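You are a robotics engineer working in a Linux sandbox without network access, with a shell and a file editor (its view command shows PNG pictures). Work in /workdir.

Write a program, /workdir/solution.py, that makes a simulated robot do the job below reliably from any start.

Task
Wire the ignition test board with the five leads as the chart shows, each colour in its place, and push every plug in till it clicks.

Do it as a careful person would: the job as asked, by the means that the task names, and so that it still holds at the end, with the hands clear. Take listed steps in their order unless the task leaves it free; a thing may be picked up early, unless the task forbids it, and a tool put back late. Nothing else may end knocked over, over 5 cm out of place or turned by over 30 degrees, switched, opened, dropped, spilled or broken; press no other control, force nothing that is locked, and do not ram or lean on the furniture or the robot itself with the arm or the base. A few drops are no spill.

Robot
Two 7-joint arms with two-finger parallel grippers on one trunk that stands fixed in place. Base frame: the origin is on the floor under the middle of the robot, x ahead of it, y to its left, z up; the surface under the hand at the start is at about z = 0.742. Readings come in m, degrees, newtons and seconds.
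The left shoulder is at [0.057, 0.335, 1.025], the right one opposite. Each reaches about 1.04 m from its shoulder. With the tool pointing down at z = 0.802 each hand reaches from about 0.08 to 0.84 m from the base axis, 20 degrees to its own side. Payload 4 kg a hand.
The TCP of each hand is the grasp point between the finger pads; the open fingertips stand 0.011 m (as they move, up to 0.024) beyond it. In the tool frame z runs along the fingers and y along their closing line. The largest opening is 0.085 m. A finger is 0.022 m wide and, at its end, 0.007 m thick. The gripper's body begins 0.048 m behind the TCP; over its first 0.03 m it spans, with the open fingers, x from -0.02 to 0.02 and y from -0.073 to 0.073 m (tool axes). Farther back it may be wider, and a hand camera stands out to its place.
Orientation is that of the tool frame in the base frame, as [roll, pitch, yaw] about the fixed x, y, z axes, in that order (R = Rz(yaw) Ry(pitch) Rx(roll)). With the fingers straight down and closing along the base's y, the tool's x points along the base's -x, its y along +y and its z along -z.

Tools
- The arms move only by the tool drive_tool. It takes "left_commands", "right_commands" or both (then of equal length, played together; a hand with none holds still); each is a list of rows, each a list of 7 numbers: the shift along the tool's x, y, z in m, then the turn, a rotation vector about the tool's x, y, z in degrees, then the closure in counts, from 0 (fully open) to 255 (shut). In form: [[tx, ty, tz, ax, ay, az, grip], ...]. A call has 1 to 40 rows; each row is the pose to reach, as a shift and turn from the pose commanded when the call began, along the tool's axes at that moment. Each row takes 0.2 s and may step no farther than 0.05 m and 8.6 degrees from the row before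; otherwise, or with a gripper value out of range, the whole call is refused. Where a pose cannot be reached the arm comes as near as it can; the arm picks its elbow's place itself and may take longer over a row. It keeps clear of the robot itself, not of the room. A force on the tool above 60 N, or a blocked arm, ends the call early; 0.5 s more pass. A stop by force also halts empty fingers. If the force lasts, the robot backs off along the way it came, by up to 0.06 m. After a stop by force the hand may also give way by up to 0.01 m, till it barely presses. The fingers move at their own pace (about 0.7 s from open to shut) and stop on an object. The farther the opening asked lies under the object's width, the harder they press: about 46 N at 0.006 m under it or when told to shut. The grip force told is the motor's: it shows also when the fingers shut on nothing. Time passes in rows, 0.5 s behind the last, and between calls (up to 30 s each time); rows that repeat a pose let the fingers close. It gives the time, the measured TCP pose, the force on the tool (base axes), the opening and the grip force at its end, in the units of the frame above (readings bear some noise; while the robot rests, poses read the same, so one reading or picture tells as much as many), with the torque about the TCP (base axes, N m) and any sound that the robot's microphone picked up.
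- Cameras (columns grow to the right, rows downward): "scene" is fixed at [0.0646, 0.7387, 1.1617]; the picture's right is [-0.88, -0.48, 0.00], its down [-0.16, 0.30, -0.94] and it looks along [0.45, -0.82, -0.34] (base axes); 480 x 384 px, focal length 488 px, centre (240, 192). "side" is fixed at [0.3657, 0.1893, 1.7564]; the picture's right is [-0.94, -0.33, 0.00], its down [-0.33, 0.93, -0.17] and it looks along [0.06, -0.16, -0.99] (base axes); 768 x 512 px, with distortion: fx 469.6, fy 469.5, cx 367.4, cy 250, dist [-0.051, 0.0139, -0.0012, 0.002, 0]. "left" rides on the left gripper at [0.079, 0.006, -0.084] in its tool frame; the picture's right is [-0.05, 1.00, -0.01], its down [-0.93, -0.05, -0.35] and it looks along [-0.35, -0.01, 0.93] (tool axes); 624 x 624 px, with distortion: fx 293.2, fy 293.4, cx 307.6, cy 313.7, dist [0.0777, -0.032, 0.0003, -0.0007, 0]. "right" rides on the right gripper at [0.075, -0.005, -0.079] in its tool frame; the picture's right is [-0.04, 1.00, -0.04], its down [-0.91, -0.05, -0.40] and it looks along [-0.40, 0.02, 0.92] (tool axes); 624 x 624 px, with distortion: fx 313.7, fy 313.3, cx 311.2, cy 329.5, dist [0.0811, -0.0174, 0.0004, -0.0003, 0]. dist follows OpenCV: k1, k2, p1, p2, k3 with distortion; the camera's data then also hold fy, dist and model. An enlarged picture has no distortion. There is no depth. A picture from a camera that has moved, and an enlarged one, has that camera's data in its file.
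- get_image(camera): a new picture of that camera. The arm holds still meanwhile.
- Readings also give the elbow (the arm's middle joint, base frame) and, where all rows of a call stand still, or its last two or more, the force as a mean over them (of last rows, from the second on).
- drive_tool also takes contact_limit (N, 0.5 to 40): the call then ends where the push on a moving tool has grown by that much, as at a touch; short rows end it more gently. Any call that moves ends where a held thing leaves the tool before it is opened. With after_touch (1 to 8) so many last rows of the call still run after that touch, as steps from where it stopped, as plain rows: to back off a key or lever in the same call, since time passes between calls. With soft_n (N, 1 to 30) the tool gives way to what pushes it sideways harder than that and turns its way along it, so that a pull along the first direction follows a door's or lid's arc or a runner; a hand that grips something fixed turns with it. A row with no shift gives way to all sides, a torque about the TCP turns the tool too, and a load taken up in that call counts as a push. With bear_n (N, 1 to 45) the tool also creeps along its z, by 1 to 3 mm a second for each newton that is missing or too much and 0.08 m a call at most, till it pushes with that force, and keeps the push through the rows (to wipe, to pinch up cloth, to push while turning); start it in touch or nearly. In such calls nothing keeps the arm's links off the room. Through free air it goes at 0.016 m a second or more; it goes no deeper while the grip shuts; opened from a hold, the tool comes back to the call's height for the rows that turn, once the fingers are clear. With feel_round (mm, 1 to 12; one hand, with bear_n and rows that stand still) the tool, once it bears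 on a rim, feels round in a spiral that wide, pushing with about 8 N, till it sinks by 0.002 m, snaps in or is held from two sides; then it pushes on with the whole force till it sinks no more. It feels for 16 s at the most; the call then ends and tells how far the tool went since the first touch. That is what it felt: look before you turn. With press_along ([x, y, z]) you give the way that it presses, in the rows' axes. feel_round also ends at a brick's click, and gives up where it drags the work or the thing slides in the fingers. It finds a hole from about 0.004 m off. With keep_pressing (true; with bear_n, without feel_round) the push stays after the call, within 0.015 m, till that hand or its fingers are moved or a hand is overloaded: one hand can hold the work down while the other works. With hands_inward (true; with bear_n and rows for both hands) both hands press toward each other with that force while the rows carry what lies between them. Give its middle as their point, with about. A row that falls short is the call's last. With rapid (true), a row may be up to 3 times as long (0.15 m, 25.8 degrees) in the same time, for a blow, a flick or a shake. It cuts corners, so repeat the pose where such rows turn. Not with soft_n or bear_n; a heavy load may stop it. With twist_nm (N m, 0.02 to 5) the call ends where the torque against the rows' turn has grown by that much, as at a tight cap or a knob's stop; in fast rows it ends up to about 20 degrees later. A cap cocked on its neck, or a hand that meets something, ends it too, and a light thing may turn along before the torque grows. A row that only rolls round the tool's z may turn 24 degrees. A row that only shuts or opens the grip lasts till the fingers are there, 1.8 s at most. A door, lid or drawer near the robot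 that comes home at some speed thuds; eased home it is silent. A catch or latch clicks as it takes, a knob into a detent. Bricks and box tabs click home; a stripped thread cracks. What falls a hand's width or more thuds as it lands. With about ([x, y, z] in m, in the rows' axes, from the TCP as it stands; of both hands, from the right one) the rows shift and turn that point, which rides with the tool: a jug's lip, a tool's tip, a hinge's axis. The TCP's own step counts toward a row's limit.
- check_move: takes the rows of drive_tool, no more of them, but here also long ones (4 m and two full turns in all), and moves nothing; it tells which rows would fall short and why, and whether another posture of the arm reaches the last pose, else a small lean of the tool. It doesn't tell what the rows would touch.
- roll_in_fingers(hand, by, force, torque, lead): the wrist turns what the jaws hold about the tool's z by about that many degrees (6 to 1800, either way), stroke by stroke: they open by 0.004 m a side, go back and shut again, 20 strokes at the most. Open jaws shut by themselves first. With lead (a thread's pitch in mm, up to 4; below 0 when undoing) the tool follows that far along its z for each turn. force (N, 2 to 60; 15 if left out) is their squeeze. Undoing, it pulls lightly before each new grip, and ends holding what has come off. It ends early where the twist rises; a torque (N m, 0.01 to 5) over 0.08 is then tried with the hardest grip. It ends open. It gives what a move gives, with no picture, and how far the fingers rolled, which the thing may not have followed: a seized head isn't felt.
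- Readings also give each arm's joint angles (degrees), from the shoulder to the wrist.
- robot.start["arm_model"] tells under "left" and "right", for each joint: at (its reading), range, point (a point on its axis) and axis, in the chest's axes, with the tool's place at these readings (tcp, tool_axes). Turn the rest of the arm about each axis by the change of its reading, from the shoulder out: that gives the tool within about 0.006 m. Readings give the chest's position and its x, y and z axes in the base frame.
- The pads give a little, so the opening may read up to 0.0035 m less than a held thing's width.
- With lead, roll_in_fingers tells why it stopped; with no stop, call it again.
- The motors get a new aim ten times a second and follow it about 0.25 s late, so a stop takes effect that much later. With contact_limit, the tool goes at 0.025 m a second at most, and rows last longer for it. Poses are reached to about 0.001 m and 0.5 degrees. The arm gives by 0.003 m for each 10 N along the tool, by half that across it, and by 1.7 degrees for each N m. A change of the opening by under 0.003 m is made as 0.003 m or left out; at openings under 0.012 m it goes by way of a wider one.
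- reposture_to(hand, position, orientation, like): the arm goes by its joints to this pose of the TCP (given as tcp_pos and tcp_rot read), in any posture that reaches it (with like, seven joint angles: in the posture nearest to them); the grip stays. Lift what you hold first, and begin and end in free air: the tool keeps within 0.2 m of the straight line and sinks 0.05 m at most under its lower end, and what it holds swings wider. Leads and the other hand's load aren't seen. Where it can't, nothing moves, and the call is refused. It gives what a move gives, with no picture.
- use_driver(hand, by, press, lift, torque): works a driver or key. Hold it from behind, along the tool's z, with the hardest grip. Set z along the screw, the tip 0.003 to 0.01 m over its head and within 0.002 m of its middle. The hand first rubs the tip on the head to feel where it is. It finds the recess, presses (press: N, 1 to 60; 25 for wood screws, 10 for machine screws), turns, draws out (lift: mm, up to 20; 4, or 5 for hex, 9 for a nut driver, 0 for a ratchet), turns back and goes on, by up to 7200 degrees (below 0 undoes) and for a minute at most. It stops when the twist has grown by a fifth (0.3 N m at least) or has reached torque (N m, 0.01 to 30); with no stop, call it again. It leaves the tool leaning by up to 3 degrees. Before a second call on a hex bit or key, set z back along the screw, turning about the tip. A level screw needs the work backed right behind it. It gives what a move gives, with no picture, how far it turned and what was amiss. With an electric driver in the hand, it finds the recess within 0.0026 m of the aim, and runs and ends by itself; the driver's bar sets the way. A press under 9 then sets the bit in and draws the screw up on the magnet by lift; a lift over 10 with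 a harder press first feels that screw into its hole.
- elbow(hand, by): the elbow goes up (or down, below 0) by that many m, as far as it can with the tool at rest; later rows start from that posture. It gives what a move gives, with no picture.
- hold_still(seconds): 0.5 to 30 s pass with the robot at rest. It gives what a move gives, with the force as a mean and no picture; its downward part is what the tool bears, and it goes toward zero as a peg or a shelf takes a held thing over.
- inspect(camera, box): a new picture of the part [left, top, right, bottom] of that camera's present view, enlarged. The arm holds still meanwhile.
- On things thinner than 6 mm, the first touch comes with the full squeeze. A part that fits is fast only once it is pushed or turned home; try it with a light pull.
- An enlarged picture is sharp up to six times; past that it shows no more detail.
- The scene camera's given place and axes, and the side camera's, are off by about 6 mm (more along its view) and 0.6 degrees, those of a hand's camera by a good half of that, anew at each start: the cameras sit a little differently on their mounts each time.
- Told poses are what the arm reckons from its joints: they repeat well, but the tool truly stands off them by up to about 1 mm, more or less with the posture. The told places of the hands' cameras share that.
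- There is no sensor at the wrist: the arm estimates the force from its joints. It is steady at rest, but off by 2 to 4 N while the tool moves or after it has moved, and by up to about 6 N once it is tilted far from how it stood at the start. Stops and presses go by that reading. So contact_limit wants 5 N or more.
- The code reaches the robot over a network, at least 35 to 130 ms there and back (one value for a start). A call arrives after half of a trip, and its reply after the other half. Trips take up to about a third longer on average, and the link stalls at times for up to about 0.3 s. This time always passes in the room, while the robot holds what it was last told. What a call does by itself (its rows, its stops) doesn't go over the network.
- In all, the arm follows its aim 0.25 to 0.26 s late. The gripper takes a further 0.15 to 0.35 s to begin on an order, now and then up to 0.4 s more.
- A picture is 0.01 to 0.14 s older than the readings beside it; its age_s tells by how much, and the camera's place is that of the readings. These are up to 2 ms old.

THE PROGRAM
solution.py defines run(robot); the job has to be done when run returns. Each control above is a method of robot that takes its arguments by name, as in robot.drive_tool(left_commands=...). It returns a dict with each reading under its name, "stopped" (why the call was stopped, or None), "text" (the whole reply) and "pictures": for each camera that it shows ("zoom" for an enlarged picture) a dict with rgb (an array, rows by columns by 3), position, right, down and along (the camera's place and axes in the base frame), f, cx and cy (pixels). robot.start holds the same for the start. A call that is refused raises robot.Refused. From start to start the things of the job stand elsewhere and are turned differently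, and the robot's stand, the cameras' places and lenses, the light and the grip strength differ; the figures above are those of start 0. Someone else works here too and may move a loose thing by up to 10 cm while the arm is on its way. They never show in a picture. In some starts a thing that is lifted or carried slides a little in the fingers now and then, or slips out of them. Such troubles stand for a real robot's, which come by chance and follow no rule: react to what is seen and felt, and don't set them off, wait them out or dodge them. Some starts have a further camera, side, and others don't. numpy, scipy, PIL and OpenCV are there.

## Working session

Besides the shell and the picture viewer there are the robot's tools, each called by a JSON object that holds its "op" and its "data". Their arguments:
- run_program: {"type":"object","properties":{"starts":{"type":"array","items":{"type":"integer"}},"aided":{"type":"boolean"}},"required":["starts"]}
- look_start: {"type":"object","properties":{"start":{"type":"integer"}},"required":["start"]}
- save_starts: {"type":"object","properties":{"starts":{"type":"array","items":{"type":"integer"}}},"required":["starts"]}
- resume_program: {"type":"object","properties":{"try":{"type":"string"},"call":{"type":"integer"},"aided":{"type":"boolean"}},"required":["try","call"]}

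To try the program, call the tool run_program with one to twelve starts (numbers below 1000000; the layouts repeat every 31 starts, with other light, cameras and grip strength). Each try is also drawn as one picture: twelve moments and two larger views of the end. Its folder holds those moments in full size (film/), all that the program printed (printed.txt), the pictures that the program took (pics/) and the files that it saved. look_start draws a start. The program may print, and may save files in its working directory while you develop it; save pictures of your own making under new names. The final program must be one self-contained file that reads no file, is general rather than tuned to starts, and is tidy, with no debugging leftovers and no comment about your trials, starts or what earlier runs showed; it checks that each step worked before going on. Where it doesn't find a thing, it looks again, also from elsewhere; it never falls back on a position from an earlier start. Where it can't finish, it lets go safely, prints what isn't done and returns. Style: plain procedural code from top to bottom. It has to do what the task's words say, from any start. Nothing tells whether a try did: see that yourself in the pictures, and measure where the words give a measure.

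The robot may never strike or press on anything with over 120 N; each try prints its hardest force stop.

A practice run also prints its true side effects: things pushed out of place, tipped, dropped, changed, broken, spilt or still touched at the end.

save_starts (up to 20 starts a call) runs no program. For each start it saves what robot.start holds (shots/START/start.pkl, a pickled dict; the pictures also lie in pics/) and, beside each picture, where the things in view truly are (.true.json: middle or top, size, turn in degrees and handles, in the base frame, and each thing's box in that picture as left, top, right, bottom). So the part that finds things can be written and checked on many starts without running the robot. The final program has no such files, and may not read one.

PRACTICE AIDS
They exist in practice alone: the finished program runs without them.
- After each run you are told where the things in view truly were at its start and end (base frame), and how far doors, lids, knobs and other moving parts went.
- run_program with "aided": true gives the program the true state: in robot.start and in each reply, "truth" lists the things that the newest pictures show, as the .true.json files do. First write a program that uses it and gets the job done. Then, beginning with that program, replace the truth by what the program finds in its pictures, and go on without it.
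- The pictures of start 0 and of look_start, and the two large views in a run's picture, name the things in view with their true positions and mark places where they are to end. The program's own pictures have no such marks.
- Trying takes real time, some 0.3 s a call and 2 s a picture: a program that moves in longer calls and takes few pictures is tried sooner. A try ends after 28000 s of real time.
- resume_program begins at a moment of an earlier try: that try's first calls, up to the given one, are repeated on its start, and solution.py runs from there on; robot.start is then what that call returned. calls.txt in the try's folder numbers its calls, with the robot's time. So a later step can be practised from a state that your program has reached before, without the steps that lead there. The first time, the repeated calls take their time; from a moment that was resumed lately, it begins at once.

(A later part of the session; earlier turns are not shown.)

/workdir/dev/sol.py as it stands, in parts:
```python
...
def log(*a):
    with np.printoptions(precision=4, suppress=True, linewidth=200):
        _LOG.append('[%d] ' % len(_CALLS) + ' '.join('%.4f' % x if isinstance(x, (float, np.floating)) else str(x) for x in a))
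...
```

{"op": "run_program", "data": {"starts": [0,7,8,9], "aided": true}}

```text
start 0: the program ran to its end; ended at 850 s after 631 calls; force stops 0; side effects: none; picture: runs/009_start0/film.png
truly, at the start (base frame, m): red lead middle [0.447, 0.058, 0.745]; red plug middle [0.577, 0.094, 0.748], turned -74.0 degrees; red plug middle [0.536, 0.003, 0.748], turned -82.0 degrees; orange lead middle [0.367, -0.211, 0.745]; orange plug middle [0.503, -0.196, 0.748], turned -88.0 degrees; orange plug middle [0.452, -0.268, 0.748], turned -102.0 degrees; green lead middle [0.489, 0.264, 0.746]; green plug middle [0.597, 0.312, 0.748], turned -79.0 degrees; green plug middle [0.607, 0.261, 0.748], turned -78.0 degrees; blue lead middle [0.406, -0.11, 0.745]; blue plug middle [0.512, -0.047, 0.748], turned -65.0 degrees; blue plug middle [0.511, -0.086, 0.748], turned -66.0 degrees; yellow lead middle [0.46, 0.251, 0.749]; yellow plug middle [0.548, 0.187, 0.749], turned -160.0 degrees; yellow plug middle [0.512, 0.144, 0.748], turned -128.0 degrees; ignition test board middle [0.664, -0.002, 0.823], turned -103.0 degrees
truly, at the end (base frame, m): red lead middle [0.449, -0.165, 0.753]; red plug middle [0.536, -0.236, 0.773], turned -103.0 degrees; red plug middle [0.558, -0.143, 0.772], turned -103.0 degrees; orange lead middle [0.473, -0.048, 0.757]; orange plug middle [0.578, -0.049, 0.773], turned -103.0 degrees; orange plug middle [0.567, -0.103, 0.772], turned -103.0 degrees; green lead middle [0.48, -0.083, 0.761]; green plug middle [0.588, -0.01, 0.772], turned -103.0 degrees; green plug middle [0.545, -0.197, 0.772], turned -103.0 degrees; blue lead middle [0.519, 0.139, 0.759]; blue plug middle [0.631, 0.177, 0.773], turned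 -103.0 degrees; blue plug middle [0.606, 0.069, 0.772], turned -103.0 degrees; yellow lead middle [0.525, 0.2, 0.755]; yellow plug middle [0.647, 0.246, 0.773], turned -103.0 degrees; yellow plug middle [0.615, 0.108, 0.772], turned -103.0 degrees; dowel sleeve middle [0.461, 0.486, 0.76], turned -106.0 degrees
10 of 10 plugs are home.

start 7: the program ran to its end; ended at 832 s after 679 calls; force stops 1, the hardest at 70 N; side effects: ig board was pushed out of place; picture: runs/009_start7/film.png
truly, at the start (base frame, m): red lead middle [0.402, 0.039, 0.734]; red plug middle [0.512, 0.069, 0.737], turned -109.0 degrees; red plug middle [0.503, -0.037, 0.737], turned -133.0 degrees; orange lead middle [0.427, -0.271, 0.734]; orange plug middle [0.506, -0.182, 0.737], turned -66.0 degrees; orange plug middle [0.553, -0.265, 0.737], turned -71.0 degrees; green lead middle [0.384, 0.237, 0.734]; green plug middle [0.496, 0.208, 0.737], turned -127.0 degrees; green plug middle [0.456, 0.138, 0.737], turned -147.0 degrees; blue lead middle [0.373, -0.152, 0.734]; blue plug middle [0.458, -0.088, 0.737], turned -87.0 degrees; blue plug middle [0.487, -0.119, 0.737], turned -79.0 degrees; yellow lead middle [0.319, 0.078, 0.734]; yellow plug middle [0.438, 0.117, 0.737], turned -114.0 degrees; yellow plug middle [0.408, -0.027, 0.737], turned -119.0 degrees; dowel sleeve middle [0.418, 0.423, 0.749], turned -48.0 degrees
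truly, at the end (base frame, m): red lead middle [0.351, -0.209, 0.748]; red plug middle [0.45, -0.222, 0.772], turned -78.0 degrees; red plug middle [0.434, -0.13, 0.773], turned -77.0 degrees; orange lead middle [0.41, -0.201, 0.737]; orange plug middle [0.437, -0.048, 0.738], turned -27.0 degrees; orange plug middle [0.55, -0.277, 0.737], turned -106.0 degrees; green lead middle [0.368, 0.24, 0.734]; green plug middle [0.461, 0.211, 0.737], turned -138.0 degrees; green plug middle [0.454, 0.141, 0.737], turned -145.0 degrees; blue lead middle [0.363, -0.155, 0.734]; blue plug middle [0.448, -0.088, 0.737], turned -85.0 degrees; blue plug middle [0.473, -0.118, 0.737], turned -76.0 degrees; yellow lead middle [0.289, 0.139, 0.737]; yellow plug middle [0.407, 0.113, 0.737], turned -128.0 degrees; yellow plug middle [0.375, 0.112, 0.773], turned -78.0 degrees; dowel sleeve middle [0.418, 0.423, 0.749], turned -48.0 degrees
Not done: the red lead is not home in socket 11 from the left.
Not done: the orange lead is not home in socket 7 from the left.
Not done: the orange lead is not home in socket 8 from the left.
Not done: the yellow lead is not home in socket 1 from the left.
Not done: the yellow lead is not home in socket 3 from the left.
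Not done: the green lead is not home in socket 6 from the left.
Not done: the green lead is not home in socket 10 from the left.
Not done: the blue lead is not home in socket 2 from the left.
Not done: the blue lead is not home in socket 4 from the left.
1 of 10 plugs are home.

start 8: the program ran to its end; ended at 741 s after 554 calls; force stops 0; side effects: none; picture: runs/009_start8/film.png
truly, at the start (base frame, m): red lead middle [0.337, -0.037, 0.752]; red plug middle [0.456, -0.072, 0.755], turned -131.0 degrees; red plug middle [0.405, -0.066, 0.755], turned -47.0 degrees; orange lead middle [0.353, -0.276, 0.752]; orange plug middle [0.456, -0.319, 0.755], turned -126.0 degrees; orange plug middle [0.452, -0.336, 0.755], turned -110.0 degrees; green lead middle [0.422, 0.215, 0.752]; green plug middle [0.528, 0.215, 0.755], turned -135.0 degrees; green plug middle [0.519, 0.13, 0.755], turned -125.0 degrees; blue lead middle [0.338, -0.139, 0.752]; blue plug middle [0.428, -0.118, 0.755], turned -98.0 degrees; blue plug middle [0.467, -0.153, 0.755], turned -101.0 degrees; yellow lead middle [0.385, 0.102, 0.752]; yellow plug middle [0.475, 0.061, 0.755], turned -154.0 degrees; yellow plug middle [0.465, 0.001, 0.755], turned -127.0 degrees; ignition test board middle [0.617, -0.048, 0.826], turned -97.0 degrees
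truly, at the end (base frame, m): red lead middle [0.372, -0.244, 0.776]; red plug middle [0.466, -0.183, 0.793], turned -89.0 degrees; red plug middle [0.469, -0.275, 0.793], turned -89.0 degrees; orange lead middle [0.377, -0.3, 0.755]; orange plug middle [0.402, -0.405, 0.758], turned -159.0 degrees; orange plug middle [0.48, -0.358, 0.755], turned -118.0 degrees; green lead middle [0.376, 0.226, 0.752]; green plug middle [0.468, 0.214, 0.755], turned -151.0 degrees; green plug middle [0.474, 0.134, 0.755], turned -126.0 degrees; blue lead middle [0.362, 0.013, 0.754]; blue plug middle [0.445, 0.134, 0.759], turned -48.0 degrees; blue plug middle [0.457, -0.112, 0.755], turned -145.0 degrees; yellow lead middle [0.348, 0.016, 0.761]; yellow plug middle [0.455, 0.064, 0.793], turned -89.0 degrees; yellow plug middle [0.464, -0.027, 0.755], turned -98.0 degrees; long head nut middle [0.489, 0.406, 0.772], turned -133.0 degrees
Not done: the orange lead is not home in socket 7 from the left.
Not done: the orange lead is not home in socket 8 from the left.
Not done: the yellow lead is not home in socket 1 from the left.
Not done: the yellow lead is not home in socket 3 from the left.
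Not done: the green lead is not home in socket 6 from the left.
Not done: the green lead is not home in socket 10 from the left.
Not done: the blue lead is not home in socket 2 from the left.
Not done: the blue lead is not home in socket 4 from the left.
2 of 10 plugs are home.

start 9: the program ran to its end; ended at 1061 s after 757 calls; force stops 0; side effects: none; picture: runs/009_start9/film.png
truly, at the start (base frame, m): red lead middle [0.353, -0.156, 0.738]; red plug middle [0.458, -0.133, 0.741], turned -68.0 degrees; red plug middle [0.459, -0.113, 0.741], turned -68.0 degrees; orange lead middle [0.302, -0.359, 0.737]; orange plug middle [0.424, -0.325, 0.741], turned -84.0 degrees; orange plug middle [0.403, -0.414, 0.741], turned -102.0 degrees; green lead middle [0.417, 0.053, 0.739]; green plug middle [0.518, 0.082, 0.741], turned -97.0 degrees; green plug middle [0.537, 0.028, 0.741], turned -81.0 degrees; blue lead middle [0.377, -0.221, 0.737]; blue plug middle [0.492, -0.21, 0.741], turned -97.0 degrees; blue plug middle [0.485, -0.261, 0.741], turned -97.0 degrees; yellow lead middle [0.407, 0.014, 0.737]; yellow plug middle [0.502, -0.05, 0.741], turned -127.0 degrees; yellow plug middle [0.491, -0.059, 0.741], turned -122.0 degrees; dowel sleeve middle [0.442, 0.297, 0.753], turned -85.0 degrees
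truly, at the end (base frame, m): red lead middle [0.288, -0.045, 0.739]; red plug middle [0.296, -0.158, 0.741], turned 20.0 degrees; red plug middle [0.36, -0.141, 0.741], turned 29.0 degrees; orange lead middle [0.46, -0.296, 0.745]; orange plug middle [0.563, -0.336, 0.763], turned -94.0 degrees; orange plug middle [0.567, -0.285, 0.763], turned -94.0 degrees; green lead middle [0.476, -0.331, 0.752]; green plug middle [0.556, -0.423, 0.763], turned -95.0 degrees; green plug middle [0.569, -0.248, 0.763], turned -94.0 degrees; blue lead middle [0.469, -0.118, 0.748]; blue plug middle [0.582, -0.073, 0.763], turned -94.0 degrees; blue plug middle [0.575, -0.174, 0.763], turned -94.0 degrees; yellow lead middle [0.483, -0.064, 0.751]; yellow plug middle [0.578, -0.137, 0.763], turned -94.0 degrees; yellow plug middle [0.587, -0.009, 0.763], turned -94.0 degrees; dowel sleeve middle [0.434, 0.396, 0.753], turned -85.0 degrees
Not done: the red lead is not home in socket 9 from the left.
Not done: the red lead is not home in socket 11 from the left.
8 of 10 plugs are home.
```

```bash
cd /workdir; cat > dev/lg.sh <<'E'
#!/bin/bash
# dev/lg.sh RUN from to  (call numbers)
awk -v a=${2:-0} -v b=${3:-99999} '{n=substr($1,2)+0} n>=a && n<=b' /workdir/runs/$1/log.txt | grep -v "] push \|] truth${4:+\\|$4}" | sed "s/array(//g; s/np.float64//g; s/  */ /g; s/stopped in row//; s/the force on the tool changed by as much.*/limit/; s/'//g; s/\(\.[0-9][0-9][0-9]\)[0-9]*/\1/g; s/\([1-9][0-9]*\.[0-9]\)[0-9]*/\1/g" | cut -c1-170
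E
chmod +x dev/lg.sh; dev/lg.sh 009_start8 0 330
```

```text
[6] calibrated left [-1.7 -0.015 -3.3 -2.7 4.7 -5.2] 164
[8] calibrated right [-1.6 -1.3 2.9 -4.4 -2.2 6.5 ] 152
[31] board [ 0.556 -0.064 0.749 -7.2 0.97 ] err 0.143 34
[45] stop  17 (left hand): limit
[45] touch left [0.434 0.069 0.749] 0.000 [-1.4 -0.2 2. ]
[51] stop  14 (right hand): limit
[51] touch right [ 0.414 -0.181 0.749] 0.000 [0.8 0.6 1.4]
[58] scene o1.7 g1.7 g1.7 o1.7 r1.4 r1.7 r1.7 b1.7 g1.7 b1.6 r1.5 y1.5 y1.5 o1.3 o1.0 y1.1
[58] TAKE red [-0.1 -0.02 0.005] -44.7 8 right
[67] close [([ 0.454, -0.070, 0.755, -40.5, 0.613, 0.541]), 1.3, 0.95)]
[67] grip 8 {cost: -0.070, blocked: 0.0, shift: 0.0, opening: 0.023, depth: 0.003, tilt: 9.6, yaw: -40.5}
[70] again [0.020 0.042 0.025] -0.104 0.907
[73] down [ 0.280 -0.240 0.256] [0.6 0.1 0.9]
[74] width 0.011
[78] held [-1.5 0.295 20.2] lean 9.9 was [-2.1 0. 20.3] 8.8 support 0.881
[84] socket [6, 7, 8, 9, 10, 8, 8] [-0.320 0.232 0.182 0.098 0. ] 0.192
[84] slid 0.000 0.846 8.8
[89] entered 0.004 [-8.7 -0.6 3.7]
[103] heard snap
[114] scene r1.7 o1.7 g1.7 g1.7 b1.5 r1.4 o1.7 r1.5 g1.6 y1.5 b1.5 r1.4 y1.4 o1.3 o1.0 y1.0
[114] TAKE red [-0.144 -0.036 0.005] 97.8 10 right
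[123] close [([ 0.408, -0.082, 0.756, 95.6, -4.5, 0.393]), 1.3, 0.93)]
[123] grip 10 {cost: -0.109, blocked: 0.0, shift: 0.0, opening: 0.023, depth: 0.005, tilt: 4.4, yaw: 95.6}
[126] again [-0.536 0.380 0.039] 0.291 0.761
[129] down [-0.081 0.175 0.487] [0.8 0.4 1.8]
[130] width 0.011
[134] held [-1.2 0.229 19.2] lean 7.8 was [-1.7 -0. 19.2] 9.0 support 0.930
[140] socket [9, 10, 10, 10] [-0.816 0.041 0.336 0.065 0. ] 0.259
[140] slid 0.001 0.846 6.3
[145] entered 0.004 [-8.4 0.1 0.3]
[157] heard snap
[168] scene g1.7 g1.7 b1.7 r1.4 o1.7 o1.7 r1.4 b1.6 y1.6 r1.4 g1.5 y1.5 o1.3 o1.0 r1.2
[168] TAKE yellow [-0.096 0.116 0.010] -59.5 2 left
[177] close [([ 0.474, 0.063 , 0.755, -63.9, 0.457, 0.436]), 1.2, 0.88)]
[177] grip 2 {cost: -0.073, blocked: 0.0, shift: 0.0, opening: 0.023, depth: 0.003, tilt: 9.4, yaw: -63.9}
[180] again [ 0.083 -0.351 -0.029] -0.203 0.855
[185] down [0.300 0.109 0.539] [-1.5 -0.2 1.5]
[186] width 0.011
[190] held [-1.8 -0.049 19.1] lean 10.0 was [-2.1 0. 20.1] 9.3 support 0.909
[196] socket [1, 2, 3, 4, 2, 2] [ 1.1 -0.555 0.111 -0.091 0. ] 0.241
[196] slid 0.000 0.880 9.7
[201] stop  8 (left hand): limit
[201] entered 0.000 [-0.3 -0.3 0.9]
[202] stop  6 (left hand): it sank and bears again, or is held from two sides; the commanded pose is now th
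[202] felt 0.005 time: 279.6
left_tcp_pos: [0.544, 0.053, 0.799]
left_tcp_rot: [179.2, 8.1, 172.8]
left_contact_force: [-2.1, -0.5, 1.6]
left_mean force: [-8.5, 1.2, 3.4]
left_torque: [0.2, -0.21, 0.13]
left_width: 0.011
left_grasp_force: 70.5
left_joint angles: [3.8, 57.0, -52.4, 88.7, -120.9, -57.4, -67.4]
l
[229] stop  17 (right hand): limit
[230] holding [-7.1 -3.5 30.1] time: 307.8
left_tcp_pos: [0.556, 0.054, 0.799]
left_tcp_rot: [179.2, 7.8, 172.5]
left_contact_force: [-0.2, -0.7, -0.6]
left_mean force: [-1.3, -0.29, -0.6]
left_torque: [-0.01, -0.38, -0.07]
lef
[253] lay [-0.138 0.116 0. ] -7.1
[255] stop  7 (left hand): limit
[256] stop  2 (left hand): limit
[265] scene o1.7 r1.4 o1.7 r1.4 r1.4 b1.6 r1.5 r1.1 b1.3 r1.3 o1.0 o0.98
[265] TAKE blue [-0.084 -0.096 0.005] -7.1 3 left
[274] close [([ 0.448, -0.149, 0.755, 170.8, -3.9 , -0.627]), 0.99, 0.47)]
[274] grip 3 None
[274] grip None None
[274] setback blocked
[280] scene r1.7 o1.7 b1.7 r1.5 r1.5 o1.7 r1.3 o1.6 r1.5 r1.1 b1.3 r1.2 r1.1 o1.0 r1.0
[280] TAKE blue [-0.11 -0.07 0.005] -7.1 3 left
[289] close [([ 0.437 , -0.119, 0.755, -5.3, 0.161, -2.2]), 1.3, 0.86)]
[289] grip 3 {cost: -0.066, blocked: 0.0, shift: 0.0, opening: 0.023, depth: 0.003, tilt: 9.1, yaw: -5.3}
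[292] again [ 0.325 -0.082 -0.025] -0.124 0.873
[295] down [ 0.334 -0.384 -0.109] [-1. 0.3 1.3]
[296] width 0.011
[299] stop  28 (left hand): limit
[299] lay [-0.128 0.002 0. ] -7.1
[310] scene b1.7 o1.6 o1.6 g1.5 g1.3 b1.3 r1.2 r1.2 g1.0 g1.1 o0.91 y0.86 r0.92 g1.0 y1.0
[310] TAKE blue [-0.124 0.002 0.005] -7.1 3 left
[319] close [([ 0.433, -0.047, 0.755, -7.6, -2.5, -2.0]), 1.3, 0.81)]
[319] grip 3 {cost: -0.095, blocked: 0.0, shift: 0.0, opening: 0.023, depth: 0.004, tilt: 6.4, yaw: -7.6}
[322] again [0.112 0.063 0.032] 0.235 0.935
[325] down [-0.134 0.123 0.4 ] [-0.9 0.1 0.7]
[326] width 0.011
[329] stop  15 (left hand): limit
[329] lay [-0.12 0.078 0. ] -7.1
```

View /workdir/runs/009_start8/film.png

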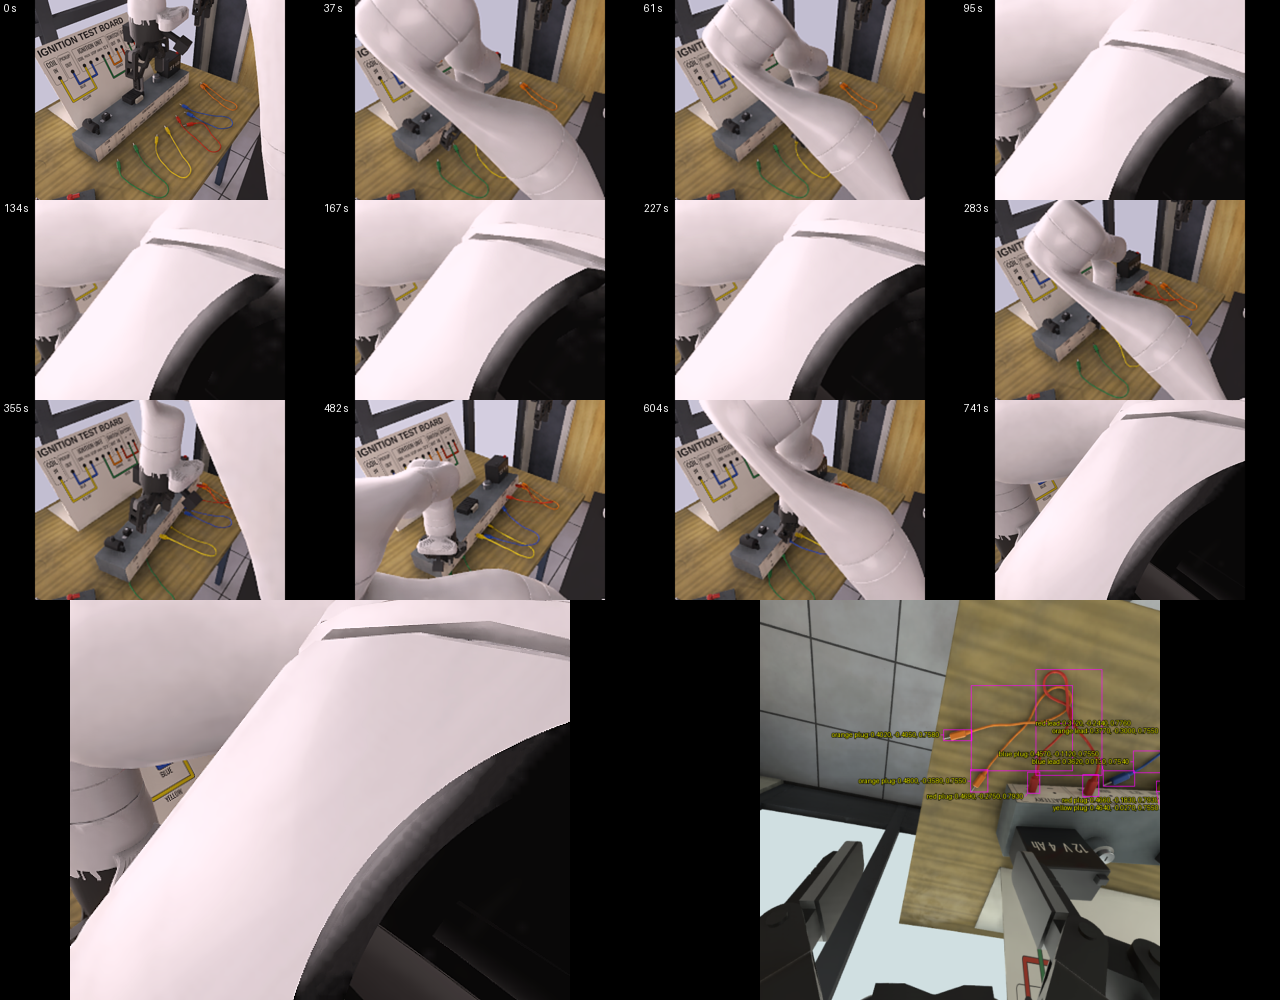

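```bash
cd /workdir && ls && cat dev/lg.sh && wc -l src/* && cat src/00_head.py src/10_motion.py
```

```text
__pycache__
build.sh
dev
mont.py
pics
runs
shots
solution.py
src
start0
t
test.sh
v
#!/bin/bash
# dev/lg.sh RUN from to  (call numbers)
awk -v a=${2:-0} -v b=${3:-99999} '{n=substr($1,2)+0} n>=a && n<=b' /workdir/runs/$1/log.txt | grep -v "] push \|] truth${4:+\\|$4}" | sed "s/array(//g; s/np.float64//g; s/  */ /g; s/stopped in row//; s/the force on the tool changed by as much.*/limit/; s/'//g; s/\(\.[0-9][0-9][0-9]\)[0-9]*/\1/g; s/\([1-9][0-9]*\.[0-9]\)[0-9]*/\1/g" | cut -c1-170
   42 src/00_head.py
  178 src/10_motion.py
  139 src/20_camera.py
  186 src/30_board.py
  336 src/40_leads.py
  319 src/50_grip.py
  184 src/60_insert.py
  175 src/90_main.py
 1559 total
"""Wire the ignition test board as its chart shows.

The hand cameras find the row of sockets, are calibrated on it and read the chart. Each plug
is then measured from several sides, gripped across its body, lined up with its socket and
pushed in, step by step, till it clicks. Plugs that can't be gripped are first drawn clear.
"""
import cv2
import numpy as np
from scipy import ndimage
from scipy.optimize import least_squares
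from scipy.spatial import cKDTree
from scipy.spatial.transform import Rotation

SIDES = {"left": 1.0, "right": -1.0}
OTHER = {"left": "right", "right": "left"}
UP = np.array([0.0, 0.0, 1.0])
HUES = {"red": 2.0, "orange": 25.0, "yellow": 49.0, "green": 124.0, "blue": 221.0}
COLOURS = list(HUES)

# Shapes in metres at nominal size; the true size follows from the sockets' spacing.
SOCKETS = np.array([260, 190, 120, 80, 40, 0, -40, -95, -135, -190, -230]) / 1000
SOCKET_HEIGHT = 0.030
BODY_HALF, BODY_RADIUS, BODY_ROUND = 0.013, 0.006, 0.002
PIN_LENGTH, PIN_RADIUS = 0.015, 0.0018
TAIL_LENGTH, TAIL_RADII = 0.010, (0.0042, 0.003)
CORD_RADIUS = 0.0018
CORD_LENGTH = 0.34
ROUGH_TABLE_Z = 0.742
# The case, its battery, its other parts and the chart, in the board's frame: (from, to).
BOARD_BOXES = np.array([[[0.0, -0.262, -1], [0.12, 0.322, 0.066]],
                        [[0.035, -0.255, -1], [0.11, -0.15, 0.16]],
                        [[0.045, -0.15, -1], [0.11, 0.30, 0.125]],
                        [[0.17, -0.25, -1], [0.40, 0.35, 0.32]]])

# The robot.
FINGERTIP, PAD_HALF, PAD_THICK = 0.024, 0.011, 0.007
WRIST_TO_TCP, WRIST_REACH = 0.31, 0.722
PAD_EDGES = np.array([[[11, 44.22, -25], [11, 44.22, 3]], [[11, 49.26, -25], [11, 49.26, 3]],
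                      [[11, 42.65, -25], [11, 42.65, 3]], [[-11, 42.65, -25], [-11, 42.65, 3]],
                      [[11, 45, -26.6], [11, 48.5, -26.6]], [[10, 42.65, -26.6], [-10, 42.65, -26.6]],
                      [[3, 42.65, 10.86], [-3, 42.65, 10.86]]]) / 1000
POSTURE = [-35, 30, -55, 100, -145, -60, -40]


# ---------------------------------------------------------------- moving

def heading(yaw, pitch=0.0):
    yaw, pitch = np.radians(yaw), np.radians(pitch)
    return np.array([np.cos(yaw) * np.cos(pitch), np.sin(yaw) * np.cos(pitch), np.sin(pitch)])


def wrap(angle):
    return (angle + 180.0) % 360.0 - 180.0


def yaw_of(direction):
    return np.degrees(np.arctan2(direction[1], direction[0]))


def frame(yaw, pitch=0.0, roll=0.0):
    """Axes with x along the heading (pitch raises it), y to its left and z up."""
    return Rotation.from_euler("ZYX", [yaw, -pitch, roll], degrees=True).as_matrix()


def tool_axes(yaw, tilt):
    """Fingers down and closing across the heading; the hand leans back by tilt."""
    return frame(yaw, tilt) @ np.diag([-1.0, 1.0, -1.0])


def turn_between(first, second):
    return Rotation.from_matrix(first.T @ second).as_rotvec(degrees=True)


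def pose_of(job, hand):
    reading = job["reading"]
    axes = Rotation.from_euler("xyz", reading[hand + "_tcp_rot"], degrees=True).as_matrix()
    return np.array(reading[hand + "_tcp_pos"], float), axes


def force_of(job, hand):
    return np.array(job["reading"][hand + "_contact_force"], float)


def row_to(origin, pose, grip):
    shift = origin[1].T @ (pose[0] - origin[0])
    return [*shift.tolist(), *turn_between(origin[1], pose[1]).tolist(), grip]


def drive(job, hand, poses, step=0.04, **options):
    """Go through the poses on straight lines. False if the arm was stopped."""
    path = [job["aim"][hand]]
    for point, axes in poses:
        begin, begin_axes = path[-1]
        turn = turn_between(begin_axes, axes)
        count = int(np.ceil(max(np.linalg.norm(point - begin) / step, np.linalg.norm(turn) / 8, 1)))
        for part in np.arange(1, count + 1) / count:
            turned = Rotation.from_rotvec(turn * part, degrees=True).as_matrix()
            path.append((begin + (point - begin) * part, begin_axes @ turned))
    for first in range(1, len(path), 40):
        piece = path[first:first + 40]
        rows = [row_to(job["aim"][hand], pose, job["grip"][hand]) for pose in piece]
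        job["reading"] = job["robot"].drive_tool(**{hand + "_commands": rows}, **options)
        job["heard"] += str(job["reading"].get("heard", ""))
        if job["reading"]["stopped"]:
            job["aim"][hand] = pose_of(job, hand)
            return False
        job["aim"][hand] = piece[-1]
    return True


def is_at(job, hand, pose):
    point, axes = pose_of(job, hand)
    return (np.linalg.norm(point - pose[0]) < 0.004
            and np.linalg.norm(turn_between(axes, pose[1])) < 1.5)


def move(job, hand, poses, step=0.04, **options):
    """A drive through free air. False if the hand didn't arrive."""
    for way in (poses, poses[-1:]):
        if not drive(job, hand, way, step, **options):
            return False
        if is_at(job, hand, poses[-1]):
            return True
        job["aim"][hand] = pose_of(job, hand)
    return False


def trim(job, hand, point, offset, within):
    """Correct the hand's place till the tool's point at offset stands at point."""
    for _ in range(3):
        tcp, axes = pose_of(job, hand)
        error = point - tcp - axes @ offset
        if np.linalg.norm(error) < within:
            return
        drive(job, hand, [(job["aim"][hand][0] + 0.8 * error, job["aim"][hand][1])])


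def closure(opening):
    return int(np.clip(np.interp(opening, [0, 0.0215, 0.0353, 0.085], [255, 190, 150, 0]), 0, 255))


def set_opening(job, hand, opening):
    job["grip"][hand] = closure(opening)
    drive(job, hand, [job["aim"][hand]] * 2)
    return job["reading"][hand + "_width"]


def stretch(job, hand, pose):
    """How far the wrist is from the shoulder."""
    return np.linalg.norm(pose[0] - WRIST_TO_TCP * pose[1][:, 2] - job["shoulder"][hand])


def can_follow(job, hand, poses):
    rows = [row_to(job["aim"][hand], pose, job["grip"][hand]) for pose in poses]
    try:
        return "fall short" not in job["robot"].check_move(**{hand + "_commands": rows})["text"]
    except job["robot"].Refused:
        return False


def rest_pose(hand):
    return np.array([0.44, 0.42 * SIDES[hand], ROUGH_TABLE_Z + 0.28]), tool_axes(0, 0)


def reset_posture(job, hand):
    """Take the posture with the wrist turned over, which lets the hand turn far both ways."""
    for x, y, z in ((0.44, 0.36, 0.30), (0.38, 0.30, 0.34), (0.48, 0.25, 0.34)):
        try:
            job["reading"] = job["robot"].reposture_to(
                hand=hand, position=[x, y * SIDES[hand], ROUGH_TABLE_Z + z],
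                orientation=[180, 0, 180], like=POSTURE)
        except job["robot"].Refused:
            continue
        job["aim"][hand] = pose_of(job, hand)
        return True
    return False


def is_cramped(job, hand):
    joints = job["reading"][hand + "_joint angles"]
    return joints[1] < 3 or not -140 < joints[2] < 30 or joints[5] > 0


def within_reach(job, hand, pose):
    """The pose, drawn toward the shoulder as far as the arm's length asks."""
    point, axes = pose
    while stretch(job, hand, (point, axes)) > WRIST_REACH - 0.005:
        point = point - 0.002 * heading(yaw_of(point - job["shoulder"][hand]))
    return point, axes


def raised(job, hand, pose, height):
    return within_reach(job, hand, (np.maximum(pose[0], [-9, -9, height]), pose[1]))


def travel(job, hand, pose):
    """Bring the empty hand to a pose, over all that stands on the table."""
    clear = ROUGH_TABLE_Z + 0.215
    if stretch(job, hand, pose) > WRIST_REACH:
        return False
    for again in (True, False):
        way = [raised(job, hand, job["aim"][hand], clear), raised(job, hand, pose, clear), pose]
        yaws = [yaw_of(-axes[:, 0]) for _, axes in way[:2]]
        if abs(yaws[0] - yaws[1]) > 120:
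            way.insert(1, ((way[0][0] + way[1][0]) / 2, tool_axes(np.mean(yaws), 0)))
        if not is_cramped(job, hand) and can_follow(job, hand, way) and move(job, hand, way):
            return True
        if again:
            move(job, hand, [raised(job, hand, job["aim"][hand], clear + 0.05)])
            reset_posture(job, hand)
    log('travel failed', hand, pose[0])  #DEV
    return False


def rest(job, hand):
    if not is_at(job, hand, rest_pose(hand)):
        travel(job, hand, rest_pose(hand))
        if job["reading"][hand + "_joint angles"][2] < -95:
            reset_posture(job, hand)
            move(job, hand, [rest_pose(hand)])
```

```bash
cd /workdir && cat src/60_insert.py src/90_main.py
```

```text
# ---------------------------------------------------------------- plugging in

def pin_pose(job, held, socket, offset):
    """The hand's pose with the plug square to the board and its pin's end offset from a socket."""
    board = job["board"]
    axes = tool_axes(board[3], lean_of(held))
    return socket_points(board)[socket] + frame(board[3]) @ offset - axes @ held["pin"], axes


def sits_well(job, held):
    """Whether the plug can go home as it is held, before the fingers meet the board."""
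    corner = np.array([-PAD_HALF, 0, FINGERTIP])
    free = (held["pin"] - corner) @ held["axes"][:, 0] - PIN_LENGTH * job["board"][4]
    return 2 < lean_of(held) < 33 and free > 0 and held["middle"][2] < FINGERTIP + 0.002


def locate_socket(job, hand, held, socket):
    """Bring the pin before a socket, placing the board by what this hand sees. Gives the last picture."""
    camera_side = job["camera"][hand]["mount"][0][1] + job["correction"][hand][0]
    board = np.r_[job["board"][:2], job["table"], job["board"][3:]]
    sightings = []
    for offset, radius in (([-0.04, 0.02, 0.11], 0.11), ([-0.035, 0.38 * camera_side, 0.01], 0.04),
                           ([-0.012, 0.3 * camera_side, 0], 0.038)):
        move(job, hand, [pin_pose(job, held, socket, offset)], 0.015)
        tcp, axes = pose_of(job, hand)
        middle = socket_points(board)[socket] if radius > 0.1 else tcp + axes @ (held["middle"] + held["pin"]) / 2
        view = look_at(job, hand, middle, radius)
        sightings += [seen for seen in match_holes(view, job["board"], 0.004 if sightings else 0.014)
                      if seen[2] not in job["seated"]]
        if sightings:
            job["board"] = fit_board(board, sightings, np.array([0.005, 0.005, 0.0008, 0.5, 0]))
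        elif radius < 0.1:
            return None
    log('socket', [int(k) for _, _, k in sightings], (job['board'] - board) * [1000, 1000, 1000, 1, 0], np.abs(hole_errors(job['board'], sightings)).max())  #DEV
    return view if any(seen[2] == socket for seen in sightings) else None


def pin_depth(job, hand, held, socket):
    tcp, axes = pose_of(job, hand)
    return (tcp + axes @ held["pin"] - socket_points(job["board"])[socket]) @ heading(job["board"][3])


def bear(job, hand, **options):
    """A call in which the hand presses by itself."""
    drive(job, hand, [job["aim"][hand]] * 6, **options)
    job["aim"][hand] = pose_of(job, hand)


def enter(job, hand, held, socket):
    """Put the pin into the socket, feeling round if it meets the rim. Gives the force read in free air."""
    inward = heading(job["board"][3])
    point, axes = pin_pose(job, held, socket, [-0.003, 0, 0])
    move(job, hand, [(point, axes)])
    trim(job, hand, point + axes @ held["pin"], held["pin"], 0.0005)
    idle = force_of(job, hand)
    drive(job, hand, [(job["aim"][hand][0] + 0.011 * inward, axes)], 0.0015, contact_limit=10)
    log('entered', pin_depth(job, hand, held, socket), force_of(job, hand) - idle)  #DEV
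    if pin_depth(job, hand, held, socket) < 0.003:
        bear(job, hand, bear_n=9, feel_round=4, press_along=(inward @ axes).tolist())
        log('felt', pin_depth(job, hand, held, socket), job['reading']['text'][:300])  #DEV
    return idle if pin_depth(job, hand, held, socket) >= 0.003 else None


def clicked(job):
    return "snap" in job["heard"] or "click" in job["heard"]


def push(job, hand, held, socket, idle, deepest):
    """Push on in small steps till the plug clicks, then take the push off."""
    inward = heading(job["board"][3])
    for _ in range(30):
        force = force_of(job, hand) - idle
        along, home = force @ inward, clicked(job)
        log('push %.1f' % (pin_depth(job, hand, held, socket) * 1000), np.round(force @ frame(job['board'][3]), 1))  #DEV
        if along < -45 or pin_depth(job, hand, held, socket) > deepest:
            break
        sideways = force - along * inward
        give = 0.00008 * np.sign(sideways) * np.maximum(np.abs(sideways) - 3, 0)
        point, axes = job["aim"][hand]
        if not drive(job, hand, [(point + 0.0012 * inward + give, axes)]) or home:
            break
    point, axes = job["aim"][hand]
    ahead = (point - pose_of(job, hand)[0]) @ inward
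    drive(job, hand, [(point - max(ahead - 0.001, 0) * inward, axes)])
    return clicked(job)


def hold_board(job, hand, socket):
    """Press the board down with this hand, on the bare front of its top, well beside a socket."""
    board = job["board"]
    left = SOCKETS[socket] * board[4] + 0.21 * SIDES[hand]
    if not SOCKETS[-1] - 0.01 < left / board[4] < SOCKETS[0] + 0.04:
        return False
    spot = from_board(board, [0.022, left, BOARD_BOXES[0, 1, 2] * board[4]])
    job["grip"][hand] = 255
    for tilt in (12, 22, 32, 42):
        axes = tool_axes(board[3] - 30 * SIDES[hand], tilt)
        point = spot - FINGERTIP * axes[:, 2]
        if stretch(job, hand, (point + 0.04 * UP, axes)) < WRIST_REACH - 0.01:
            if not travel(job, hand, (point + 0.03 * UP, axes)):
                return False
            drive(job, hand, [(point - 0.005 * UP, axes)], 0.002, contact_limit=6)
            bear(job, hand, bear_n=30, keep_pressing=True, press_along=(-UP @ axes).tolist())
            log('holding', force_of(job, hand), job['reading']['text'][:200])  #DEV
            return True
    return False


def push_home(job, hand, held, socket, idle):
    """Push till the plug clicks; where the board slides away instead, the other hand holds it."""
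    deepest = PIN_LENGTH * job["board"][4] + 0.001
    if not push(job, hand, held, socket, idle, deepest) and holds_body(job, hand):
        helper = OTHER[hand]
        if hold_board(job, helper, socket):
            push(job, hand, held, socket, idle, pin_depth(job, hand, held, socket) + 0.008)
        rest(job, helper)
    return clicked(job)


def plug_in(job, hand, held, socket, other_end):
    """Take the held plug to a socket and push it home, or else lay it down. The hand ends empty."""
    standoff = [-0.085, 0, 0.035]
    arrived = carry(job, hand, pin_pose(job, held, socket, standoff), other_end)
    for _ in range(3):
        seen = arrived and held_plug(job, hand, held)
        if not seen or not sits_well(job, seen):
            break
        held = seen
        view = locate_socket(job, hand, held, socket)
        if view is None:
            job["board_in_doubt"] = True
            break
        seen = fit_held(job, label_colours(job, view), held, with_pin=False)
        tcp, axes = view["tool"]
        slid = np.linalg.norm(np.diff(project(view, tcp + [held["pin"], seen["pin"]] @ axes.T), axis=0))
        log('slid', slid / pixels_per_metre(view, tcp + axes @ held["pin"]), seen['support'], lean_of(seen))  #DEV
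        if holds_body(job, hand) and slid < 0.0012 * pixels_per_metre(view, tcp + axes @ held["pin"]):
            job["heard"] = ""
            idle = enter(job, hand, held, socket)
            if clicked(job) or (idle is not None and push_home(job, hand, held, socket, idle)):
                look_at(job, hand, socket_points(job["board"])[socket], 0.03)  #DEV
                let_go(job, hand)
                return True
            point, axes = pose_of(job, hand)
            drive(job, hand, [(point - 0.025 * heading(job["board"][3]), axes)], 0.004)
        arrived = move(job, hand, [pin_pose(job, held, socket, standoff)], 0.015)
    if job["reading"][hand + "_width"] > 0.001:
        lay_down(job, hand, pin_pose(job, held, socket, standoff)[0], [hand], other_end,
                 tilt=float(np.clip(lean_of(held), -10, 25)))
    else:
        let_go(job, hand)
    return False


def check_seats(job):
    """Look at each plug in the board; one that stands out of their row no longer counts as seated."""
    board = job["board"]
    depths = {}
    for hand, side in SIDES.items():
        rest(job, OTHER[hand])
        job["grip"][hand] = 0
        pose = from_board(board, [-0.06, 0.02 + 0.135 * side, 0.18]), tool_axes(board[3], 8)
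        travel(job, hand, within_reach(job, hand, pose))
        for socket, colour in job["seated"].items():
            if (SOCKETS[socket] - 0.02) * side > 0:
                middle = socket_points(board)[socket] - BODY_HALF * board[4] * heading(board[3])
                view = label_colours(job, look_at(job, hand, middle, 0.04))

                def doubts(pose):
                    return np.r_[(pose[:3] - middle) @ frame(board[3]) / [0.01, 0.003, 0.0003],
                                 (pose[3:] - [board[3], 0, 0]) / [2, 1, 20]]

                fits = [fit_plug(job, [view], {"colour": colour, "pose": np.r_[middle + depth * heading(board[3]),
                                                                             board[3], 0, 0]}, doubts, with_pin=False)
                        for depth in (0, -0.006, 0.006)]
                best = max(fits, key=lambda fit: fit["support"])
                log('seat', socket, (best['pose'][:3] - middle) @ frame(board[3]) * 1000, best['pose'][3:], best['support'])  #DEV
                if best["support"] > 0.3:
                    depths[socket] = (best["pose"][:3] - middle) @ heading(board[3])
    places, values = SOCKETS[list(depths)], np.array(list(depths.values()))
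    row = least_squares(lambda line: np.r_[values - np.polyval(line, places), line / 50] / 0.001, [0, 0], loss="cauchy")
    job["seated"] = {socket: job["seated"][socket] for socket, miss in zip(depths, row.fun) if miss > -3.5}


# ---------------------------------------------------------------- the job

def begin(robot):
    start = robot.start
    job = {"robot": robot, "reading": start, "heard": "", "aim": {}, "camera": {}, "shoulder": {},
           "grip": {hand: 0 for hand in SIDES}, "correction": {hand: np.zeros(6) for hand in SIDES},
           "tip_offset": {hand: 0.0 for hand in SIDES}, "wood": np.array([120.0, 100.0, 70.0]),
           "seated": {}, "setbacks": [], "board_in_doubt": False}
    for hand in SIDES:
        tcp, axes = job["aim"][hand] = pose_of(job, hand)
        view = job["camera"][hand] = look(job, hand)
        view["mount"] = (view["told"][0] - tcp) @ axes, view["told"][1] @ axes
        job["shoulder"][hand] = np.add(start["chest position"], start["arm_model"][hand]["point"][1])
    _DBG['job'] = job  #DEV
    return job


def prepare(job):
    """Calibrate the cameras, find the board and read its chart. Gives what went wrong, if anything."""
    for hand in SIDES:
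        reset_posture(job, hand)
    for hand in SIDES:
        for yaw in (30, -30, 0):
            if calibrate(job, hand):
                break
            travel(job, hand, (rest_pose(hand)[0], tool_axes(yaw, -15)))
    if not (find_board(job) or find_board(job)):
        return "the board's sockets were not found"
    job["chart"] = read_chart(job)
    if job["chart"] is None:
        return "the chart could not be read"
    overview(job)
    for hand in SIDES:
        feel_table(job, hand)
    return None


def free_sockets(job, colour):
    return [socket for socket in job["chart"][COLOURS[colour]] if socket not in job["seated"]]


def note_setback(job, plug, kind):
    log('setback', kind)  #DEV
    job["setbacks"].append((plug["colour"], plug["pose"][:2], kind))


def setbacks(job, plug, kind):
    """How often this has gone wrong with a plug where it now lies."""
    return sum(colour == plug["colour"] and what == kind and np.linalg.norm(place - plug["pose"][:2]) < 0.009
               for colour, place, what in job["setbacks"])


def loose_plugs(job, colour):
    plugs = [plug for plug in job["scene"]["plugs"] if plug["colour"] == colour
             and not is_seated(job, plug) and setbacks(job, plug, "unseen") < 2]
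    plugs.sort(key=lambda plug: 0.4 * setbacks(job, plug, "unseen") - plug["score"])
    return plugs[:len(free_sockets(job, colour))]


def lead_ends(job, colour):
    """The plugs of a lead that are known, loose or seated."""
    board = job["board"]
    middles = socket_points(board) - BODY_HALF * board[4] * heading(board[3])
    return loose_plugs(job, colour) + [{"colour": colour, "pose": np.r_[middles[socket], board[3], 0, 0]}
                                       for socket, seated in job["seated"].items() if seated == colour]


def best_move(job, colour):
    """The easiest way to take a plug of this lead to one of its sockets: (cost, plug, socket, hand)."""
    moves = []
    for plug in loose_plugs(job, colour):
        for socket in free_sockets(job, colour):
            for hand in SIDES:
                grip = plan_grip(job, hand, plug, job["scene"]["beads"], socket, 0)
                cost = 0 if grip else 9
                grip = grip or plan_grip(job, hand, plug, job["scene"]["beads"], None, 0)
                cost += min(grip["cost"], 4 + grip["cost"] / 30) if grip else 9
                cost += 4 * setbacks(job, plug, "blocked") + 2 * setbacks(job, plug, "missed")
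                cost += 12 * np.linalg.norm(plug["pose"][:3] - socket_points(job["board"])[socket])
                cost += 3 * np.linalg.norm(plug["pose"][:3] - job["shoulder"][hand])
                cost += 3 * stretch(job, hand, insertion_pose(job, socket, 9)) - 4 * SOCKETS[socket] * SIDES[hand]
                moves.append((cost, plug, socket, hand))
    return min(moves, key=lambda move: move[0], default=(40, None, None, None))


def burial(job, colour):
    """How badly this lead, once plugged in, would lie over the loose plugs of the others."""
    board = job["board"]
    ends = SOCKETS[job["chart"][COLOURS[colour]]] * board[4]
    cost = 0
    for other in set(range(len(COLOURS))) - {colour}:
        for plug in loose_plugs(job, other):
            into, left, _ = to_board(board, plug["pose"][:3])
            if into > -0.2 and ends.min() - 0.02 < left < ends.max() + 0.02:
                cost += 1.5 + 8 * abs(ends.mean() - SOCKETS[job["chart"][COLOURS[other]]].mean() * board[4])
    return cost


def work_on(job, colour):
    """One go at a lead: seat a plug of it, or make one easier to grip."""
    _, plug, socket, hand = best_move(job, colour)
    others = [end for end in lead_ends(job, colour) if end is not plug]
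    other_end = others[0]["pose"][:3] if others else None
    if plug is None:
        if others:
            draw_clear(job, others[0], [], other_end, from_far_end=True)
        return
    log('TAKE', COLOURS[colour], to_board(job['board'], plug['pose'][:3]), plug['pose'][3], socket, hand)  #DEV
    seen = measure_plug(job, hand, plug)
    log('truth', [(t['centre'], t['yaw'] + 90, t['tilt']) for t in truth() if t['name'] == COLOURS[colour] + ' plug'])  #DEV
    if seen is None:
        note_setback(job, plug, "unseen")
        return
    pusher = min(SIDES, key=lambda hand: stretch(job, hand, insertion_pose(job, socket, 9)))
    for target in (socket, None):
        grip = plan_grip(job, hand, seen, job["scene"]["beads"], target)
        log('grip', target, grip and {a: round(float(b), 4) for a, b in grip.items() if a not in ('axes', 'tip')})  #DEV
        if grip and grip["blocked"] < 3 + 8 * max(setbacks(job, plug, "blocked") - 1, 0) \
                and setbacks(job, plug, "missed") % 3 < 2:
            held = pick_up(job, hand, seen, grip)
            if held is None:
                note_setback(job, plug, "missed")
            elif target is None:
                lay_down(job, hand, seen["pose"][:3], {hand, pusher}, other_end,
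                         tilt=float(np.clip(lean_of(held), -10, 25)))
            elif plug_in(job, hand, held, socket, other_end):
                job["seated"][socket] = colour
            return
    note_setback(job, plug, "missed" if setbacks(job, plug, "missed") % 3 == 2 else "blocked")
    if best_move(job, colour)[1] is plug or setbacks(job, plug, "blocked") != 1:
        draw_clear(job, seen, [pusher], other_end)


def wire(job):
    """Work on the leads, one after the other, till all plugs are seen to be home."""
    goes = np.zeros(len(COLOURS))
    shifts = [(0, 0), (0, 0), (-0.04, 0.07), (0.04, -0.07)]
    fruitless = 0
    for _ in range(60):
        if len(job["seated"]) == 2 * len(COLOURS):
            check_seats(job)
        unfinished = [colour for colour in range(len(COLOURS)) if free_sockets(job, colour)]
        if not unfinished or fruitless > 15:
            return
        if job["board_in_doubt"]:
            job["board_in_doubt"] = False
            find_board(job)
        overview(job, shifts[fruitless % len(shifts)])
        log('scene', ' '.join('%s%.2f' % (COLOURS[p['colour']][0], p['score']) for p in job['scene']['plugs'] if not is_seated(job, p)))  #DEV
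        colour = min(unfinished, key=lambda colour: best_move(job, colour)[0] / 2 + burial(job, colour)
                     + 20 * len(free_sockets(job, colour)) + goes[colour] ** 2)
        before = len(job["seated"])
        work_on(job, colour)
        job["board"][2] = job["table"]
        gained = len(job["seated"]) > before
        fruitless, goes[colour] = (0, 0) if gained else (fruitless + 1, goes[colour] + 1)


def run(robot):
    job = begin(robot)
    trouble = prepare(job)
    if trouble is None:
        wire(job)
    for hand in sorted(SIDES, key=lambda hand: job["aim"][hand][0][2]):
        job["grip"][hand] = 0
        rest(job, hand)
    if trouble:
        print(f"Not done: no lead is plugged in, because {trouble}.")
        return
    for colour, name in enumerate(COLOURS):
        for socket in free_sockets(job, colour):
            print(f"Not done: the {name} lead is not home in socket {socket + 1} from the left.")
    print(f"{len(job['seated'])} of {2 * len(COLOURS)} plugs are home.")
```

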